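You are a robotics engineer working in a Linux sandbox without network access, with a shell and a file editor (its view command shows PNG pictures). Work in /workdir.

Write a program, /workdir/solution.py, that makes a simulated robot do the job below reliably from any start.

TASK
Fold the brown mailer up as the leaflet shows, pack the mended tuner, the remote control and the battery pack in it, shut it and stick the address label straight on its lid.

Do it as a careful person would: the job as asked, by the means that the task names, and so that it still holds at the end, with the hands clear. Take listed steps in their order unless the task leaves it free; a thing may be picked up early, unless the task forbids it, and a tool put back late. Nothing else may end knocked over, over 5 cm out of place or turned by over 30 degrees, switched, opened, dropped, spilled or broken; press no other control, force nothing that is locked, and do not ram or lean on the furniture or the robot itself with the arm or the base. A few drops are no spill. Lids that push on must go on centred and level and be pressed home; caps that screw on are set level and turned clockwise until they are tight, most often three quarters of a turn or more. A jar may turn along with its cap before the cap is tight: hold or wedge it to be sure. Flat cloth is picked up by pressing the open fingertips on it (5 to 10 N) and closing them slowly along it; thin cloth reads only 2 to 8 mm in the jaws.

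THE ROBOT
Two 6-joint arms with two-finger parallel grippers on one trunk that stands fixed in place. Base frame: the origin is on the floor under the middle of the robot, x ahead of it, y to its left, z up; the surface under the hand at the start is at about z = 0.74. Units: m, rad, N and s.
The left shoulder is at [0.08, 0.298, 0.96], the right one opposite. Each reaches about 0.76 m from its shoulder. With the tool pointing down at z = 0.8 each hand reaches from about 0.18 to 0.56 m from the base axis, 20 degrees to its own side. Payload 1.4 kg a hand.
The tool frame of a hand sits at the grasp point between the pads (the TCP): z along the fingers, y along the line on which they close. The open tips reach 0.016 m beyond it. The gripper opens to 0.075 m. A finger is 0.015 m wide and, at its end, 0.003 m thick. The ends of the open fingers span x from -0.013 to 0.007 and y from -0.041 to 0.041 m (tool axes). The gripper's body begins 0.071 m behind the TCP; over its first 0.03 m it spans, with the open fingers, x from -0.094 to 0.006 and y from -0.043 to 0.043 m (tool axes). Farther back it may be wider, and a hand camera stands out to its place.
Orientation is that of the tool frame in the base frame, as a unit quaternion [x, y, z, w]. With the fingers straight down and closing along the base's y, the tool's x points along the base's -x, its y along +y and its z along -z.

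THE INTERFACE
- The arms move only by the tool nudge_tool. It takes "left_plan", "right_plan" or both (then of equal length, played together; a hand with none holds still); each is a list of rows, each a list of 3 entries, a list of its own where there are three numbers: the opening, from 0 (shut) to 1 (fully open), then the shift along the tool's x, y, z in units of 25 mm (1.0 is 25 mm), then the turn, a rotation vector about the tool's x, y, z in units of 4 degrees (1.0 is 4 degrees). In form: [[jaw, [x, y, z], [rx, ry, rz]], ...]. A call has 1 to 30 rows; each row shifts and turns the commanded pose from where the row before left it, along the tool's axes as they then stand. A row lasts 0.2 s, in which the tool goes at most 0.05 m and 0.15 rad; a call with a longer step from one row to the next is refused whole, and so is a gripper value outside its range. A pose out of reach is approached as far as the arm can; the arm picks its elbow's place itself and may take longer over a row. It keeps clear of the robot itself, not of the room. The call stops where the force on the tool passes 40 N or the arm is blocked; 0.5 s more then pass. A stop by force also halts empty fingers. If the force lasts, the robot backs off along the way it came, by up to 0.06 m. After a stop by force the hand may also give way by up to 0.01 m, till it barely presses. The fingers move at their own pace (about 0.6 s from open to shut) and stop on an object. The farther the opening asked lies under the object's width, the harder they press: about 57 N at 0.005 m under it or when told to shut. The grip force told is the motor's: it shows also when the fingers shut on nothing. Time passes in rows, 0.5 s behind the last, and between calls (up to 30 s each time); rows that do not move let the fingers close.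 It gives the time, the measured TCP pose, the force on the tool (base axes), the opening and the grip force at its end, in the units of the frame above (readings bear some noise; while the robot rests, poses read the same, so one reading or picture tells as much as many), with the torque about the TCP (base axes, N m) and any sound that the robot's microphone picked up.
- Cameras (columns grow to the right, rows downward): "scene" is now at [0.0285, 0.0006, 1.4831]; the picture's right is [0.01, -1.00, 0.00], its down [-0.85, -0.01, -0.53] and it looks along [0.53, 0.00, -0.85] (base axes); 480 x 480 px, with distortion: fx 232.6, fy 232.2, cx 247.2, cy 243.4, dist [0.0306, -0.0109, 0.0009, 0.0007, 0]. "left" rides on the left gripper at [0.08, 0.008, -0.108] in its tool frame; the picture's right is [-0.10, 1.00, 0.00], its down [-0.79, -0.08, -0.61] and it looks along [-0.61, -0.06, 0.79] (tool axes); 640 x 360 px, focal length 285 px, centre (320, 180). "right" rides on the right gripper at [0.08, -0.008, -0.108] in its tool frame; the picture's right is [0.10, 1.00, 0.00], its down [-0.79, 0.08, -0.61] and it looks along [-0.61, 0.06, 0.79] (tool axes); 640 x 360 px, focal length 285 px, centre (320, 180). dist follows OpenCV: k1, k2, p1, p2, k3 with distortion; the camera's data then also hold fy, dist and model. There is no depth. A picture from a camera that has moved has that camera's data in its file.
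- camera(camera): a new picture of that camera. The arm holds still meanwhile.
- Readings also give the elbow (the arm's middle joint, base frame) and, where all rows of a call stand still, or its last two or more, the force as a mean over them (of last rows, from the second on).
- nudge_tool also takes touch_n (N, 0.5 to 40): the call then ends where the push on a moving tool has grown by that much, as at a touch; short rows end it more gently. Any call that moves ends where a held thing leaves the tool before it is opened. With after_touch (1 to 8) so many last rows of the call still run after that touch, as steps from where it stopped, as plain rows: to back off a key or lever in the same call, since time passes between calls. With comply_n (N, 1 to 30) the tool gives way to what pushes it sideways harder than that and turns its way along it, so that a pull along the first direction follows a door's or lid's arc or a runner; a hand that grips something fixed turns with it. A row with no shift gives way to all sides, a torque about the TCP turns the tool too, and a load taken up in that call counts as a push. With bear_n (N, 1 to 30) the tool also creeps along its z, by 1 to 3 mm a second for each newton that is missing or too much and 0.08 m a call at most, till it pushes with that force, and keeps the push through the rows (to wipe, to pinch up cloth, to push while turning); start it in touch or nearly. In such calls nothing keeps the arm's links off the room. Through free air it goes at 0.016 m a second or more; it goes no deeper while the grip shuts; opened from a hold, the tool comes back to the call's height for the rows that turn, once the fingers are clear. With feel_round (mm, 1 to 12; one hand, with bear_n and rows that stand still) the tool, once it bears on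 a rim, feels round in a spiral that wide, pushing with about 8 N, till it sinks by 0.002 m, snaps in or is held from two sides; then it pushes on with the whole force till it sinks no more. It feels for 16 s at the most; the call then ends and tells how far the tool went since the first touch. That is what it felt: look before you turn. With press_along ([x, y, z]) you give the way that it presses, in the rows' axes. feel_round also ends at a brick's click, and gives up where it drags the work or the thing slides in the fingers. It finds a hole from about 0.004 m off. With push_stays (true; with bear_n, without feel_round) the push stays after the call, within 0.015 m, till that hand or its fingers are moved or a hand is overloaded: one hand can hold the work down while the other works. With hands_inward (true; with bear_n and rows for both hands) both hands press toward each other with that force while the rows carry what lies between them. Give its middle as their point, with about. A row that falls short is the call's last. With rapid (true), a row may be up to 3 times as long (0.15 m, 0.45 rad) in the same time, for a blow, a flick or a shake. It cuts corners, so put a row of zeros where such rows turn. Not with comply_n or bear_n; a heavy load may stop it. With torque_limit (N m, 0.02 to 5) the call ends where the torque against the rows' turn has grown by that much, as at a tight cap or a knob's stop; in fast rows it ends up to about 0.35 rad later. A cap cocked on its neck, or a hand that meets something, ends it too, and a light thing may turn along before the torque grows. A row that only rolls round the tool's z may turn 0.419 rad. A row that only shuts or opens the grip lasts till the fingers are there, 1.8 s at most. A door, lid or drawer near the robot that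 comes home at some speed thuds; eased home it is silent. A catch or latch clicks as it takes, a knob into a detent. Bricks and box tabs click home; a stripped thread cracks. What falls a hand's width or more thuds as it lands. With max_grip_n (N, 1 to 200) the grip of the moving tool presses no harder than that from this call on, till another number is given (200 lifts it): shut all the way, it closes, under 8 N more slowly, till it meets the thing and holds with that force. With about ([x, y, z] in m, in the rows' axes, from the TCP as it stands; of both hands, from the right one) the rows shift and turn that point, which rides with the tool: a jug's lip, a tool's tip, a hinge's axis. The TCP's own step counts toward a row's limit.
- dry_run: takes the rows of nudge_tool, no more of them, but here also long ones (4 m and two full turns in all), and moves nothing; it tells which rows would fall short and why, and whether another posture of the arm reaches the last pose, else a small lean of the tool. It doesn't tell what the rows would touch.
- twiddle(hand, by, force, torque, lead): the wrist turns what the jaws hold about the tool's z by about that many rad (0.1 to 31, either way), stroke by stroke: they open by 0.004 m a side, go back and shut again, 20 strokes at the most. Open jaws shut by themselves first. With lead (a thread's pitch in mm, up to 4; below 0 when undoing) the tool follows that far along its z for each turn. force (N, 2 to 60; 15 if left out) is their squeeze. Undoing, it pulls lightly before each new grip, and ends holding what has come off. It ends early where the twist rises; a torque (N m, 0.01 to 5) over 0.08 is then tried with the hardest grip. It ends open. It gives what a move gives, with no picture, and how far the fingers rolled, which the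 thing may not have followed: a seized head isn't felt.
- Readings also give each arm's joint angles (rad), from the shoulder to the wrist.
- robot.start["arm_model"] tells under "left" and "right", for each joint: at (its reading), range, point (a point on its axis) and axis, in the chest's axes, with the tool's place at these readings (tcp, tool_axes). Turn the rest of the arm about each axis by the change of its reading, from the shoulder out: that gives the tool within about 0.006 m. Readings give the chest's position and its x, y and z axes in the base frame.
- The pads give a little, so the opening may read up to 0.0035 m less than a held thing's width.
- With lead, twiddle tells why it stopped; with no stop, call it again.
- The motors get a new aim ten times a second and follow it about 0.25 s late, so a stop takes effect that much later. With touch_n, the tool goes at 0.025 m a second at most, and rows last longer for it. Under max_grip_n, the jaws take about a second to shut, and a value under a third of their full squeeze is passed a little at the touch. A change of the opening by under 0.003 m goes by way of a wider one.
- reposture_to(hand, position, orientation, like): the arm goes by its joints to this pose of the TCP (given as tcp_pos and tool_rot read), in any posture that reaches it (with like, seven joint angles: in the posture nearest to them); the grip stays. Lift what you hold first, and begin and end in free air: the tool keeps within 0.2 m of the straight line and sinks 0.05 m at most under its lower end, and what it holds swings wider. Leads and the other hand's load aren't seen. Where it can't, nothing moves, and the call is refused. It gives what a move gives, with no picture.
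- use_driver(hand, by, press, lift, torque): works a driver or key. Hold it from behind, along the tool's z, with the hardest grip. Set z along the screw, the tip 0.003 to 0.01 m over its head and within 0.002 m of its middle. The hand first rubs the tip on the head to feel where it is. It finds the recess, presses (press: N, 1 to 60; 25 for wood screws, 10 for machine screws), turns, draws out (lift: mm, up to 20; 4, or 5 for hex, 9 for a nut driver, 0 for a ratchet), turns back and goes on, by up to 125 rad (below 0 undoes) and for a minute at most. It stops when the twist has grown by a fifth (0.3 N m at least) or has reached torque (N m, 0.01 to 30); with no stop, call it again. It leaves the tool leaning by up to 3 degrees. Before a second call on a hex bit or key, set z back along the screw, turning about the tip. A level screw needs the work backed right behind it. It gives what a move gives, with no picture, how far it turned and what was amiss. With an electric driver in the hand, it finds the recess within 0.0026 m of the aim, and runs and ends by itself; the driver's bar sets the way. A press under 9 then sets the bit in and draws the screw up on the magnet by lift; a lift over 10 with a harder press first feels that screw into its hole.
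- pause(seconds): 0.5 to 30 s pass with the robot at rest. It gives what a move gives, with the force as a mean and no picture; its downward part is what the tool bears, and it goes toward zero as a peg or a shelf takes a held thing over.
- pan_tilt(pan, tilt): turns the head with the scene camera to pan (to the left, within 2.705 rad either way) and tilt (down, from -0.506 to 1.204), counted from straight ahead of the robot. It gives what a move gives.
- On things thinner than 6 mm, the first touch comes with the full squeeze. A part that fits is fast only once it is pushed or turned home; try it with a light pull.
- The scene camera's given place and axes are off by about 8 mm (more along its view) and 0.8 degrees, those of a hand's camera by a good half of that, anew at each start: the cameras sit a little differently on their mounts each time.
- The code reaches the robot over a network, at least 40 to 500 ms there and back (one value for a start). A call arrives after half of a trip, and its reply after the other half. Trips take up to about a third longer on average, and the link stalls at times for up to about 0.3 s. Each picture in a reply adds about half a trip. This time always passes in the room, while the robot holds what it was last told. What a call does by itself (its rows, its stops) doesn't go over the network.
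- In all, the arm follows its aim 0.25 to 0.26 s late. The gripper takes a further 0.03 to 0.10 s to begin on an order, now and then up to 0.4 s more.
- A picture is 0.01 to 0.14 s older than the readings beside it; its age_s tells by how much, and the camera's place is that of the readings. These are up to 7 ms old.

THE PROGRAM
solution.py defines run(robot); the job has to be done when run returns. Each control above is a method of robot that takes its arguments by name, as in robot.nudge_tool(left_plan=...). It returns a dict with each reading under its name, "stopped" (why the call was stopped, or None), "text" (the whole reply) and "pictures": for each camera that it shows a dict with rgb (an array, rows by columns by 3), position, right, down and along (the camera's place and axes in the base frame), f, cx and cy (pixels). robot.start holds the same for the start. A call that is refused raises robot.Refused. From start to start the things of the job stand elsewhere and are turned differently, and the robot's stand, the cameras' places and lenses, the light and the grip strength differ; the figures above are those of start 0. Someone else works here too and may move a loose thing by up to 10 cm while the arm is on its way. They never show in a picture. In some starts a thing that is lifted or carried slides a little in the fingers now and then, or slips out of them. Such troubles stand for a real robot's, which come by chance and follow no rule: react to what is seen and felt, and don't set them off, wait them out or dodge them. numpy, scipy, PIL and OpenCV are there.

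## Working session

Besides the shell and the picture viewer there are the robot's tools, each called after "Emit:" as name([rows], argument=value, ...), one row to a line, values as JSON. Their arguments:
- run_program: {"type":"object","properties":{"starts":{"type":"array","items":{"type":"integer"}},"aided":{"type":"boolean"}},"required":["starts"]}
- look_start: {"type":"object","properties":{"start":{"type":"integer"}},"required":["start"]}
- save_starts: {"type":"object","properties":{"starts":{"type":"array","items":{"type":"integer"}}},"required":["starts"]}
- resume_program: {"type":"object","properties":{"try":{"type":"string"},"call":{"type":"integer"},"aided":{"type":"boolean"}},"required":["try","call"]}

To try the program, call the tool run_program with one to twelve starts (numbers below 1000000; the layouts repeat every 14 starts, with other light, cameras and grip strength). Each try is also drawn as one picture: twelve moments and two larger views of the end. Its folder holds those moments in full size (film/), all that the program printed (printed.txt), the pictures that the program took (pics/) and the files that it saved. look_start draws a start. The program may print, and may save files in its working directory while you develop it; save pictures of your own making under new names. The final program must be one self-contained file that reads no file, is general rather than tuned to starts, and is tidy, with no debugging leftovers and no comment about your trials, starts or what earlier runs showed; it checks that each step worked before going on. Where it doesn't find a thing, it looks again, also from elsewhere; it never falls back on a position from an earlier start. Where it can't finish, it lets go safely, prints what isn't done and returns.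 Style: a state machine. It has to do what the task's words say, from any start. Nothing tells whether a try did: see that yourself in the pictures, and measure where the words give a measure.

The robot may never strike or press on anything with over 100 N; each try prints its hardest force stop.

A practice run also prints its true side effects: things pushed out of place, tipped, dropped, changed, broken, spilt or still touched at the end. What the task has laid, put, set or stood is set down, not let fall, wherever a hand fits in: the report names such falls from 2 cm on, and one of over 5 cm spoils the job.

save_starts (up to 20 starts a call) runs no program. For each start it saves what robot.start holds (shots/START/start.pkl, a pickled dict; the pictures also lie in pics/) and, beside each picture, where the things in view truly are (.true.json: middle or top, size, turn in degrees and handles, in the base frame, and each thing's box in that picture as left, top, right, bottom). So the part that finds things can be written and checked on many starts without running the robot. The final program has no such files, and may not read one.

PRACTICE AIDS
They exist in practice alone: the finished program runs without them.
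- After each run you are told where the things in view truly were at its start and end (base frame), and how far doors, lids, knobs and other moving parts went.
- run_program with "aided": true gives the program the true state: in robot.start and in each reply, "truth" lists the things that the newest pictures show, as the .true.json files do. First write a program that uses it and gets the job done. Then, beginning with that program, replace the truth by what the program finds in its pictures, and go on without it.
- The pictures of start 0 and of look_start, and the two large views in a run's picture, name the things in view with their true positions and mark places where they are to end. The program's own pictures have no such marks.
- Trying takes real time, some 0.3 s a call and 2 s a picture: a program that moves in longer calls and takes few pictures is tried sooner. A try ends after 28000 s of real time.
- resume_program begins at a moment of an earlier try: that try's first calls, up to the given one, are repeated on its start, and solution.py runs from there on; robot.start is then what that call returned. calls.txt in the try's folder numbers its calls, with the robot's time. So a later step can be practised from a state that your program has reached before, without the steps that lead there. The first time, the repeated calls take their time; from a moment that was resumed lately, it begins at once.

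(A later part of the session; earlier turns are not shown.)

```bash
cd /workdir; for r in $(ls -d runs/* | tail -4); do echo $r; cut -c1-200 $r/log.txt; done
```

```text
runs/074_start0
corner
6 shut [-0.0109  0.0367  0.0147] [ 3. -0.  0.] 0.0 [([0.394, -0.341, 0.83], 0), ([0.427, -0.342, 0.777], 0)]
8 0.015 [-0.0061  0.0355  0.0218] [-3. -0. -4.] 0.0 [([0.394, -0.341, 0.831], 0), ([0.427, -0.342, 0.777], 0)]
10 0.03 [-0.0025  0.0333  0.0304] [  0.   2. -15.] 0.0 [([0.4, -0.343, 0.838], 5), ([0.429, -0.343, 0.783], 5)]
12 0.045 [0.0144 0.0225 0.0646] [-1.  0. -2.] 0.0 [([0.412, -0.354, 0.854], 45), ([0.425, -0.344, 0.777], 0)]
runs/074_start12
soft
6 near [-0.0022  0.0008  0.0184] [-2.  3. -1.] 0.0046 [([0.358, -0.433, 0.831], 0), ([0.388, -0.421, 0.777], 0)]
8 near [-0.0015  0.0007  0.0196] [-0.  0. -4.] 0.0046 [([0.358, -0.433, 0.831], 0), ([0.388, -0.421, 0.777], 0)]
10 shut [-0.0022  0.0024  0.0211] [  3.   1. -10.] 0.0002 [([0.358, -0.433, 0.831], 0), ([0.388, -0.421, 0.778], 0)]
12 up [0.0008 0.0003 0.0278] [  4.   2. -17.] 0.0002 [([0.361, -0.433, 0.836], 3), ([0.39, -0.421, 0.781], 3)]
runs/074_start2
jerk
6 shut [-0.0039  0.0012  0.0172] [5. 0. 0.] 0.0003 [([0.368, -0.364, 0.831], 0), ([0.401, -0.368, 0.777], 0)]
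8 jerk [-0.0514  0.0004  0.0467] [  3.  -0. -18.] 0.0003 [([0.317, -0.359, 0.85], 17), ([0.338, -0.362, 0.793], 17)]
runs/074_start9
held
6 shut [-0.0065 -0.0023  0.0165] [ 3.  2. -0.] 0.0002 [([0.317, -0.223, 0.831], 0), ([0.347, -0.236, 0.777], 0)]
The hand's aim could not be set: it found no way there; nothing moved
   !! left hand out of reach, approached as far as the arm can: row 24 (row 24: the arm would meet the other arm; short by 0.011 m and 0.0 rad) | the right forearm leant on something, up to 7 N
The hand's aim could not be set: it found no way there; nothing moved
   !! left hand out of reach, approached as far as the arm can: row 1 (row 1: the arm would meet the other arm; short by 0.04 m and 0.017 rad)
The hand's aim could not be set: it found no way there; nothing moved
   !! left hand out of reach, approached as far as the arm can: row 1 (row 1: the arm would meet the other arm; short by 0.048 m and 0.017 rad)
The hand's aim could not be set: it found no way there; nothing moved
   !! left hand out of reach, approached as far as the arm can: row 1 (row 1: the arm would meet the other arm; short by 0.046 m and 0.0 rad)
The hand's aim could not be set: it found no way there; nothing moved
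   !! left hand out of reach, approached as far as the arm can: row 1 (row 1: the arm would meet the other arm; short by 0.034 m and 0.035 rad)
The hand's aim could not be set: it found no way there; nothing moved
   !! right hand out of reach, approached as far as the arm can: row 1 (row 1: the arm would meet the other arm; short by 0.002 m and 0.07 rad)
19 14 [-0.0072  0.0001  0.0174] [1. 2. 0.] 0.0002 [([0.317, -0.223, 0.831], 0), ([0.347, -0.236, 0.777], 0)]
The hand's aim could not be set: it found no way there; nothing moved
   !! right hand out of reach, approached as far as the arm can: row 1 (row 1: the arm would meet the other arm; short by 0.007 m and 0.07 rad)
22 20 [-0.0071 -0.0005  0.0167] [ 1. -1. -0.] 0.0002 [([0.317, -0.223, 0.831], 0), ([0.347, -0.236, 0.777], 0)]
The hand's aim could not be set: it found no way there; nothing moved
   !! right hand out of reach, approached as far as the arm can: row 1 (row 1: the arm would meet the other arm; short by 0.013 m and 0.087 rad)
25 26 [-0.0057 -0.0019  0.0168] [ 1. -1. -1.] 0.0002 [([0.317, -0.223, 0.831], 0), ([0.347, -0.236, 0.777], 0)]
The hand's aim could not be set: it found no way there; nothing moved
   !! right hand out of reach, approached as far as the arm can: row 1 (row 1: the arm would meet the other arm; short by 0.017 m and 0.087 rad)
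28 32 [-0.0056 -0.0017  0.0172] [ 1.  1. -1.] 0.0002 [([0.317, -0.223, 0.831], 0), ([0.347, -0.236, 0.777], 0)]
```

```bash
cd /workdir; ls; ls runs/074_start0 runs/074_start0/pics; cat src/exp51.py; wc -l src/[a-z]_*.py src/dev.py
```

```text
build.sh
clear.py
crop.py
last.sh
lib.py
mock.py
mont.py
pics
runs
shots
solution.py
src
start0
t_cal.py
t_cal2.py
t_cal3.py
t_cal4.py
t_dry.py
t_rect.py
t_scene.py
v
runs/074_start0:
calls.txt
cks.pkl
film
film.png
log.txt
pics
printed.txt
solution.py

runs/074_start0/pics:
000_left.json
000_left.png
000_right.json
000_right.png
000_scene.json
000_scene.png
002_scene.json
002_scene.png
007_right.json
007_right.png
009_right.json
009_right.png
012_right.json
012_right.png
014_right.json
014_right.png
HALT=False
def run(robot):
    j=Job(Spy(robot));L,R=j.left,j.right;j.box=Frame([0.4,0,TABLE],0)
    j.move({R:Pose((0.3,-0.36,0.92),ori(0,10),0.04)},speed=0.2);j.look()
    t=TR['address label'];TR.setdefault('label feeder',t);F=Frame(t['centre'],t['yaw']+90);F=Frame(F.out([-0.0167,0,0]),F.yaw)
    var={-68:'soft',-92:'corner',-112:'held',-98:'jerk'}[round(t['yaw'])];fl=-1 if var=='held' else 1;y=0.037*(var=='corner');print(var)
    def P(an,be,jaw=0,push=(0,0,0),r=0.018,by=(0,0,0),T=np.eye(3)):
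        Rt=F.R@T@rot(Y,be)@ori(0,90,90*fl);f=-np.sign(Rt[:,1]@F.R@vec(sind(be),0,cosd(be)));d=vec(-cosd(an),0,sind(an))
        return Pose(F.out((r+0.014)*d+by+y*Y)+0.014*Rt[:,2]-f*jaw/2*Rt[:,1],Rt,jaw,F.R@vec(*push))
    def see(tag):
        j.look(R);print(j.robot.n,tag,F.into(R.now.p),(F.R.T@R.force).round(),R.width,[(TR[k]['centre'],TR[k]['tilt']) for k in ('address label','label feeder')])
        return abs(TR['address label']['tilt']-TR['label feeder']['tilt'])>3
    j.move({R:P(10,70,0.04,by=(-0.03,0,0.04))},{R:P(10,70,0.04,by=(-0.03,0,0.002))})
    j.move(*[{R:P(an,70,0.04)} for an in (14,30,45,65)],speed=0.03)
    if var=='soft':
        j.move({R:P(80,75,0.004)},speed=0.02,rest=3);see('near')
        j.move({R:P(80,75,0.004,by=(0,0,0.003))},speed=0.02);see('near')
        j.move({R:P(80,75,0,by=(0,0,0.004))},{R:P(80,75,0,by=(0,0,0.016))},speed=0.005,max_grip_n=4);see('shut')
        j.move({R:P(80,75,0,by=(0,0,0.03))},speed=0.01);see('up');return
    j.move({R:P(70,70)},speed=0.02,rest=3);see('shut')
    if var=='held':
        h=Pose(F.out([0.088,0.02,0.005]),ori(-60,60));j.move({L:h.but((0,0.15,0.06))},{L:h.but(0.04*Z)});j.hold_down(L,h,20)
        for n in (14,20,26,32):
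            j.move({R:P(75,75,0,(-0.5*n,0,0.85*n))},rest=3)
            if see(n): break
    if var=='corner':
        for z in (0.015,0.03,0.045,0.06):
            j.move({R:P(90,80,by=(0.3*z,-0.3*z,z))},speed=0.04)
            if see(z): break
    if var=='jerk':
        j.take(j.robot.nudge_tool(right_plan=[[0,[0,0,-2.6],[0,0,0]],[0,[0,0,0],[0,0,0]]],rapid=True));see('jerk')
  259 src/a_motion.py
   43 src/b_cam.py
  215 src/c_blank.py
   50 src/d_mailer.py
  106 src/e_job.py
   46 src/f_sides.py
   38 src/g_lid.py
   87 src/dev.py
  844 total
```

```bash
cd /workdir; cat src/a_motion.py src/b_cam.py src/dev.py; cat runs/074_start0/log.txt; cat runs/074_start0/calls.txt | cut -c1-150
```

```text
import re

import cv2
import numpy as np
from scipy import ndimage
from scipy.optimize import least_squares
from scipy.spatial.transform import Rotation

# ---------------------------------------------------------------- geometry

X, Y, Z = np.eye(3)
HANDS = ("left", "right")
DOWN = np.diag([-1.0, 1.0, -1.0])
TIP = np.array([0.0, 0.0, 0.016])  # end of the fingers in the tool frame
JAW_MAX = 0.075


def vec(*v):
    return np.array(v, float)


def unit(v):
    return np.asarray(v, float) / np.linalg.norm(v)


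def expm(w):
    return cv2.Rodrigues(np.asarray(w, float))[0]


def logm(R):
    return Rotation.from_matrix(R).as_rotvec()


def rot(axis, deg):
    return expm(unit(axis) * np.radians(deg))


def sind(deg):
    return np.sin(np.radians(deg))


def cosd(deg):
    return np.cos(np.radians(deg))


def wrap(deg, period=360.0):
    return (deg + period / 2) % period - period / 2


def ori(yaw=0.0, pitch=0.0, roll=0.0):
    """Fingers down, leaned by pitch toward the heading yaw, then rolled about themselves."""
    return rot(Z, yaw) @ rot(Y, -pitch) @ DOWN @ rot(Z, roll)


def newton_step(misses, x, size=1e-5):
    """One Gauss-Newton step toward the least squares of misses(x)."""
    r = misses(x)
    J = np.array([misses(x + size * e) - r for e in np.eye(len(x))]).T / size
    return x - np.linalg.lstsq(J, r, rcond=None)[0]


class Failed(Exception):
    """A step did not work."""


# ---------------------------------------------------------------- arms

JOINTS = [0, 1, 3, 4, 5, 6]
STIFFNESS = vec(80, 80, 80, 10, 10, 10)  # N m / rad
LAG = vec(0, 0, 0, 0.45, 0.45, 0.45)  # rows by which the wrist follows later than the arm
PLAY = np.radians([0.22, 0.09, 0.0, 0.04, 0.09, 0.08])  # by which a link trails its motor
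# An arm's errors: link angles minus motor readings (6), shift of the tool (3), shift and turn of the camera's mount (6).
ERROR_GUESS = np.r_[np.radians([0.0, 0.0, 0.4, 0.0, 0.0, 0.0]), np.zeros(9)]
ERROR_SPREAD = np.r_[np.radians([0.5, 0.5, 0.5, 3.0, 3.0, 3.0]), [0.002] * 3, [0.004] * 3, [0.008] * 3]
MIDDLE_POSTURE = vec(0.0, 0.55, 1.5, 0.9, 1.57, 0.0)
LIMIT_MARGIN = 0.10


class Pose:
    """Where the fingertips are to be, the opening, and the force that they are to exert."""

    def __init__(self, p, R, jaw=0.0, push=(0, 0, 0)):
        self.p, self.R, self.jaw, self.push = np.array(p, float), R, jaw, np.array(push, float)

    def but(self, by=(0, 0, 0), jaw=None, push=(0, 0, 0)):
        return Pose(self.p + by, self.R, self.jaw if jaw is None else jaw, push)

    def toward(self, other, s):
        return Pose(self.p + s * (other.p - self.p), self.R @ expm(s * logm(self.R.T @ other.R)),
                    self.jaw + s * (other.jaw - self.jaw), self.push + s * (other.push - self.push))


class Arm:
    def __init__(self, start, hand):
        model, chest = start["arm_model"][hand], np.array(start["chest position"])
        self.hand = hand
        self.side = 1 if hand == "left" else -1
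        self.q0 = np.array(model["at"])[JOINTS]
        self.limits = np.array(model["range"])[JOINTS] + [LIMIT_MARGIN, -LIMIT_MARGIN]
        self.limits[2, 0] = 0.42  # the elbow stays bent
        self.points = np.array(model["point"])[JOINTS] + chest
        self.axes = np.array([unit(model["axis"][j]) for j in JOINTS])
        self.R0 = Rotation.from_matrix(np.array(model["tool_axes"]).T).as_matrix()
        self.p0 = np.array(model["tcp"]) + chest + self.R0 @ TIP
        self.read(start)
        self.sent = Pose(self.p0 - self.R0 @ TIP, self.R0, self.width)
        self.way = np.zeros(6)
        self.set_errors(ERROR_GUESS)
        self.miss = 0.0
        self.q_goal = self.drawn = self.q.copy()
        self.goal = Pose(*self.true_fk(self.q)[:2], self.width)

    def read(self, reply):
        self.q = np.array(reply[self.hand + "_joint angles"])[JOINTS]
        self.width = reply[self.hand + "_gripper_width"]
        self.force = np.array(reply[self.hand + "_ft_force"])

    def aim_is_reading(self, reply):
        self.sent = Pose(reply[self.hand + "_tcp_pos"], Rotation.from_quat(reply[self.hand + "_tool_rot"]).as_matrix(), self.sent.jaw)

    def fk(self, q):
        """Fingertip place, tool axes and Jacobian as the robot itself reckons them."""
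        R, t = np.eye(3), np.zeros(3)
        points, axes = np.zeros((6, 3)), np.zeros((6, 3))
        for i in range(6):
            points[i], axes[i] = R @ self.points[i] + t, R @ self.axes[i]
            R = R @ expm(self.axes[i] * (q[i] - self.q0[i]))
            t = points[i] - R @ self.points[i]
        p = R @ self.p0 + t
        a, r = axes.T, (p - points).T
        return p, R @ self.R0, np.concatenate([a[[1, 2, 0]] * r[[2, 0, 1]] - a[[2, 0, 1]] * r[[1, 2, 0]], a])

    def set_errors(self, errors):
        self.errors, self.offset, self.mount = errors, errors[:6], errors[9:]
        self.shift = errors[6:9] + self.fk(MIDDLE_POSTURE)[0] - self.fk(MIDDLE_POSTURE + self.offset)[0]

    def true_fk(self, q):
        p, R, J = self.fk(q + self.offset)
        return p + self.shift, R, J

    def solve(self, p, R, q=None):
        """Joint readings that bring the fingertips to a pose, and by how much they miss it."""
        q = (self.q_goal if q is None else q).copy()
        weight = vec(1, 1, 1, 0.1, 0.1, 0.1)
        for _ in range(60):
            pc, Rc, J = self.true_fk(q)
            e = weight * np.r_[p - pc, logm(R @ Rc.T)]
            J = weight[:, None] * J
            dq = np.linalg.solve(J.T @ J + 2e-5 * np.eye(6), J.T @ e)
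            stuck = ((q <= self.limits[:, 0]) & (dq < 0)) | ((q >= self.limits[:, 1]) & (dq > 0))
            if stuck.any():
                J[:, stuck] = 0
                dq = np.linalg.solve(J.T @ J + 2e-5 * np.eye(6), J.T @ e)
            if np.abs(dq).max() < 1e-4:
                break
            q = np.clip(q + dq * min(1.0, 0.3 / np.abs(dq).max()), *self.limits.T)
        return q, np.linalg.norm(e)

    def friction(self, q):
        """How far each joint trails its aim (rad); the shoulder's share grows with its load."""
        shoulder = np.clip(0.0165 + 0.016 * np.sin(q[1]), 0.010, 0.031)
        return vec(0.005, shoulder, 0.0175, 0.015, 0.0125, 0.0125) + PLAY

    @property
    def now(self):
        return Pose(*self.true_fk(self.q - PLAY * self.way)[:2], self.goal.jaw)

    def aims(self, poses, lead):
        """Aims for a run of poses; each joint's aim leads by its friction and by the push asked for."""
        aims = []
        if not self.goal.push.any():
            self.drawn = self.q - PLAY * self.way
        for pose in poses:
            q, miss = self.solve(pose.p, pose.R)
            self.miss = max(self.miss, miss)
            give = self.fk(q)[2][:3].T @ pose.push / STIFFNESS
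            change = q + 0.2 * give - self.drawn
            moving = np.abs(change) > 0.002
            self.way = np.where(moving, np.sign(change), self.way)
            self.drawn = self.drawn + change * moving
            aim = np.clip(q + lead * self.way * self.friction(q) + give + LAG * (q - self.q_goal), *(self.limits + [-0.03, 0.03]).T)
            p, R, _ = self.fk(aim)
            aims.append(Pose(p - R @ TIP, R, pose.jaw))
            self.q_goal, self.goal = q, pose
        return aims

    def row(self, aim):
        shift = self.sent.R.T @ (aim.p - self.sent.p)
        turn = np.degrees(logm(self.sent.R.T @ aim.R))
        self.sent = aim
        return [float(np.clip(aim.jaw / JAW_MAX, 0, 1)), (shift / 0.025).tolist(), (turn / 4).tolist()]


def between(first, keys, shift, turn, load=np.inf):
    """Fills in steps between keys, each {arm: Pose}, so that none is longer than the bounds."""
    last, steps = dict(first), []
    for key in keys:
        n = 1
        for arm, pose in key.items():
            was = last[arm]
            size = max(np.linalg.norm(pose.p - was.p) / shift, np.linalg.norm(logm(was.R.T @ pose.R)) / turn,
                       np.linalg.norm(pose.push - was.push) / load)
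            n = max(n, int(np.ceil(size - 1e-6)))
        steps += [{arm: was.toward(key.get(arm, was), i / n) for arm, was in last.items()} for i in range(1, n + 1)]
        last.update(key)
    return steps


class Body:
    def __init__(self, robot):
        self.robot = robot
        self.arms = {hand: Arm(robot.start, hand) for hand in HANDS}
        self.left, self.right = self.arms["left"], self.arms["right"]
        self.reply = robot.start

    def take(self, reply):
        self.reply = reply
        for arm in self.arms.values():
            arm.read(reply)
            if "commanded pose is now the measured one" in reply["text"]:
                arm.aim_is_reading(reply)
        for arm in self.arms.values():
            if arm.hand + " hand out of reach" in reply["text"]:
                self.agree_on_aim(arm)

    def agree_on_aim(self, arm):
        """After a row has fallen short the robot's aim is unknown: it is set to where the hand is."""
        arm.aim_is_reading(self.reply)
        try:
            self.take(self.robot.reposture_to(hand=arm.hand, position=self.reply[arm.hand + "_tcp_pos"],
                                              orientation=self.reply[arm.hand + "_tool_rot"], like=self.reply[arm.hand + "_joint angles"]))
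        except self.robot.Refused as refusal:
            print("The hand's aim could not be set:", refusal)

    def move(self, *keys, speed=0.12, rest=1, lead=1.0, **options):
        """Goes through keys, each {arm: Pose}; the arms of one key arrive together."""
        arms = [arm for arm in self.arms.values() if any(arm in key for key in keys)]
        steps = between({arm: arm.goal for arm in arms}, keys, 0.2 * speed, min(0.1, 0.02 + speed), min(2.5, 40 * speed))
        steps += steps[-1:] * rest
        for i in range(0, len(steps), 26):
            aims = zip(*[arm.aims([step[arm] for step in steps[i:i + 26]], lead) for arm in arms])
            self.play([dict(zip(arms, aim)) for aim in aims], options)

    def play(self, aims, options):
        """Sends aims as rows. A stop because the fingers lost touch is passed over; any other one fails the step."""
        while aims:
            before = {arm: arm.sent for arm in self.arms.values()}
            aims = between({arm: arm.sent for arm in aims[0]}, aims, 0.049, 0.148)
            plans = {arm.hand + "_plan": [arm.row(aim[arm]) for aim in aims[:30]] for arm in aims[0]}
            self.take(self.robot.nudge_tool(**plans, **options))
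            stop = re.search(r"stopped in row (\d+).*left the tool", self.reply["text"])
            if stop:
                aims = [{**before, **aim} for aim in aims[int(stop[1]) - 1:]]
            elif self.reply["stopped"]:
                for arm in self.arms.values():
                    arm.q_goal, arm.goal = arm.q.copy(), arm.now
                raise Failed("the arms were stopped: " + str(self.reply["stopped"]))
            else:
                aims = aims[30:]


# ---------------------------------------------------------------- pictures

class View:
    """A picture with its camera; p and R (columns right, down, along) may be corrected afterwards."""

    def __init__(self, picture):
        self.rgb = np.asarray(picture["rgb"], np.uint8)
        self.p = np.array(picture["position"], float)
        self.R = Rotation.from_matrix(np.array([picture[k] for k in ("right", "down", "along")]).T).as_matrix()
        self.f = vec(picture["f"], picture.get("fy", picture["f"]))
        self.c = vec(picture["cx"], picture["cy"]) - 0.5
        self.dist = np.array(picture.get("dist", np.zeros(5)), float)
        self.size = self.rgb.shape[1::-1]

    def project(self, points, p=None, R=None):
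        local = (np.asarray(points) - (self.p if p is None else p)) @ (self.R if R is None else R)
        depth = np.maximum(local[..., 2], 1e-3)
        x, y = np.clip(local[..., 0] / depth, -2, 2), np.clip(local[..., 1] / depth, -2, 2)
        k1, k2, p1, p2, _ = self.dist
        r2 = np.minimum(x * x + y * y, 2.5)
        gain = 1 + k1 * r2 + k2 * r2 * r2
        xd = x * gain + 2 * p1 * x * y + p2 * (r2 + 2 * x * x)
        yd = y * gain + p1 * (r2 + 2 * y * y) + 2 * p2 * x * y
        return np.stack([xd, yd], -1) * self.f + self.c

    def rays(self, pixels):
        K = np.array([[self.f[0], 0, self.c[0]], [0, self.f[1], self.c[1]], [0, 0, 1]])
        xy = cv2.undistortPoints(np.asarray(pixels, float).reshape(-1, 1, 2), K, self.dist).reshape(-1, 2)
        return np.c_[xy, np.ones(len(xy))] @ self.R.T

    def on_level(self, pixels, z):
        rays = self.rays(pixels)
        return self.p + rays * ((z - self.p[2]) / rays[:, 2:])

    def inside(self, pixels, margin=0):
        return ((pixels >= margin) & (pixels <= np.array(self.size) - 1 - margin)).all(-1)

    def warp(self, points, image=None):
        """The picture's colours at a grid of points."""
        uv = self.project(points).astype(np.float32)
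        return cv2.remap(self.rgb if image is None else image, uv[..., 0], uv[..., 1], cv2.INTER_LINEAR)

# ---------------------------------------------------------------- development helpers
import pickle, time, io
_cks = open('cks.pkl', 'wb')
np.set_printoptions(precision=4, suppress=True, linewidth=220)
SHORT = {'front wall': 'F', 'back wall': 'B', 'lid': 'Lid', 'tuck flap': 'T', 'left front ear': 'lfe', 'right front ear': 'rfe', 'left back ear': 'lbe', 'right back ear': 'rbe',
         'left outer wall': 'lo', 'left wall top': 'lt', 'left inner wall': 'li', 'right outer wall': 'ro', 'right wall top': 'rt', 'right inner wall': 'ri', 'left lid wing': 'lw', 'right lid wing': 'rw'}
TR = {}
FRESH = set()
_log = open('log.txt', 'w')
_print = print
def print(*a):
    _print(*a, file=_log, flush=True)
def note(r):
    FRESH.clear()
    for t in r.get('truth') or []:
        TR[t['name']] = t; FRESH.add(t['name'])
    extra = [l for l in r['text'].split('\n') if not l.startswith(('t:', 'left_', 'right_', 'chest', 'head', 'left joints', 'right joints', 'taken', 'stops so far'))]
    if extra: print('   !!', ' | '.join(extra)[:400])
_take = Body.take
def take(self, r):
    _take(self, r); note(r)
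    for a in self.arms.values():
        if getattr(a, 'miss', 0) > 0.002: print('   !! miss', a.hand, round(a.miss, 4), a.q_goal); a.miss = 0
    b = io.BytesIO(); keep = self.__dict__.pop('views', None); _P(b).dump((self, dict(TR), self.robot.n))
    if keep is not None: self.views = keep
    pickle.dump((self.robot.n, b.getvalue()), _cks); _cks.flush()
    if HALT and r['stopped'] and ('limit' in r['text'] or 'blocked' in r['text']): show(self, 'HALT'); raise SystemExit
HALT = True
Body.take = take
def true_box():
    t = TR['brown mailer']
    return vec(*t['centre'][:2], 0.74), rot(Z, t['yaw'] + 90)
def show(b, tag='', who='lr'):
    t = TR['brown mailer']; o, R = b.box.o, b.box.R
    s = ' '.join(f"{v}={TR['brown mailer ' + k]['now']:.0f}" for k, v in SHORT.items() if 'brown mailer ' + k in FRESH and abs(TR['brown mailer ' + k]['now']) > 0.5)
    if 'brown mailer back wall' not in FRESH:
        for k in ('left back ear', 'right back ear', 'lid'):
            e = TR.get('brown mailer ' + k)
            if 'brown mailer ' + k in FRESH and abs(e['now']) < 8:
                c = (vec(*e['centre']) - t['centre']) @ rot(Z, t['yaw'] + 90); sb = f" B~{np.degrees(np.arctan2(c[2], c[0] - 0.064)):.0f}"
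        s += locals().get('sb', '')
    f = lambda v: '(' + ','.join(f'{x * 1000:.0f}' for x in v) + ')'
    print(f"#{b.robot.n} {b.reply['t']:.0f}s {tag}: box{f(t['centre'])} y{t['yaw'] + 90:.0f} t{t['tilt']} {s} |", ' '.join(f"{a.hand[0]}{f(R.T @ (a.now.p - o))}e{f(R.T @ (a.now.p - a.goal.p))}r{f(R.T @ np.degrees(logm(a.now.R @ a.goal.R.T)) / 1000)}F{f(R.T @ a.force / 1000)}" for a in b.arms.values() if a.hand[0] in who))
def cal_report(j):
    print('box', j.box.o, j.box.yaw, 'true', TR.get('brown mailer'))
    print([(len(v.seen[0]), round(float(np.median(abs(line_misses(v, j.box, v.seen)))), 1)) for v in j.views])
    for a in j.arms.values():
        v = next(v for v in j.views if v.arm is a)
        print(a.hand, np.degrees(a.offset).round(1), (a.errors[6:12] * 1000).round(1), (v.project(finger_corners(v.width), *v.mounted()) - j.tips[a]).ravel().round(1))
class Spy:
    def __init__(s, robot): s.r = robot; s.n = 0; s.start = robot.start; s.Refused = robot.Refused; note(robot.start)
    def __getattr__(s, k):
        def f(**kw):
            s.n += 1
            r = getattr(s.r, k)(**kw)
            if k == 'camera': note(r)
            return r
        return f
class _P(pickle.Pickler):
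    def persistent_id(s, o):
        if isinstance(o, Spy): return 'robot'
        if isinstance(o, type) and o.__module__ == Spy.__module__ and globals().get(o.__name__) is o: return o.__name__
def freeze(o, name):
    with open(name, 'wb') as f: _P(f).dump(o)
def thaw(name, robot=None):
    u = pickle.Unpickler.__new__(type('U', (pickle.Unpickler,), {'persistent_load': lambda s, k: robot if k == 'robot' else globals()[k]}))
    u.__init__(open(name, 'rb') if isinstance(name, str) else io.BytesIO(name)); return u.load()
def ck(j, name):
    freeze((j, dict(TR), j.robot.n), f'ck_{name}.pkl'); print(f'## checkpoint {name}: call {j.robot.n} t {j.reply["t"]}')
def stored(path, call):
    f = open(f'/workdir/runs/{path}/cks.pkl', 'rb'); got = None
    while f.peek(1):
        n, b = pickle.load(f)
        if n <= call: got = b
    return got
def resume(robot, path, call=None):
    spy = Spy(robot); fresh = dict(TR)
    j, tr, spy.n = thaw(stored(path, call) if call else '/workdir/runs/' + path + '.pkl', spy); TR.update(tr); TR.update(fresh)
    spy.n = call or spy.n; j.__dict__.pop('views', None)
    if hasattr(type(robot), 'adopt'): robot.adopt(j)
    return j
def retrack(j):
    if hasattr(type(j.robot.r),'adopt'): return
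    t=TR['brown mailer']
    if not hasattr(j,'bias'): j.bias=(j.box.o[:2]-t['centre'][:2],j.box.yaw-t['yaw'])
    j.box=Frame([*(j.bias[0]+t['centre'][:2]),TABLE],j.bias[1]+t['yaw'])
corner
6 shut [-0.0109  0.0367  0.0147] [ 3. -0.  0.] 0.0 [([0.394, -0.341, 0.83], 0), ([0.427, -0.342, 0.777], 0)]
8 0.015 [-0.0061  0.0355  0.0218] [-3. -0. -4.] 0.0 [([0.394, -0.341, 0.831], 0), ([0.427, -0.342, 0.777], 0)]
10 0.03 [-0.0025  0.0333  0.0304] [  0.   2. -15.] 0.0 [([0.4, -0.343, 0.838], 5), ([0.429, -0.343, 0.783], 5)]
12 0.045 [0.0144 0.0225 0.0646] [-1.  0. -2.] 0.0 [([0.412, -0.354, 0.854], 45), ([0.425, -0.344, 0.777], 0)]
1 2.6 s nudge_tool
2 2.7 s camera
3 7.6 s nudge_tool
4 10.8 s nudge_tool
5 13.0 s nudge_tool
6 13.1 s camera
7 14.5 s nudge_tool
8 14.6 s camera
9 16.0 s nudge_tool
10 16.1 s camera
11 17.5 s nudge_tool
12 17.6 s camera
```

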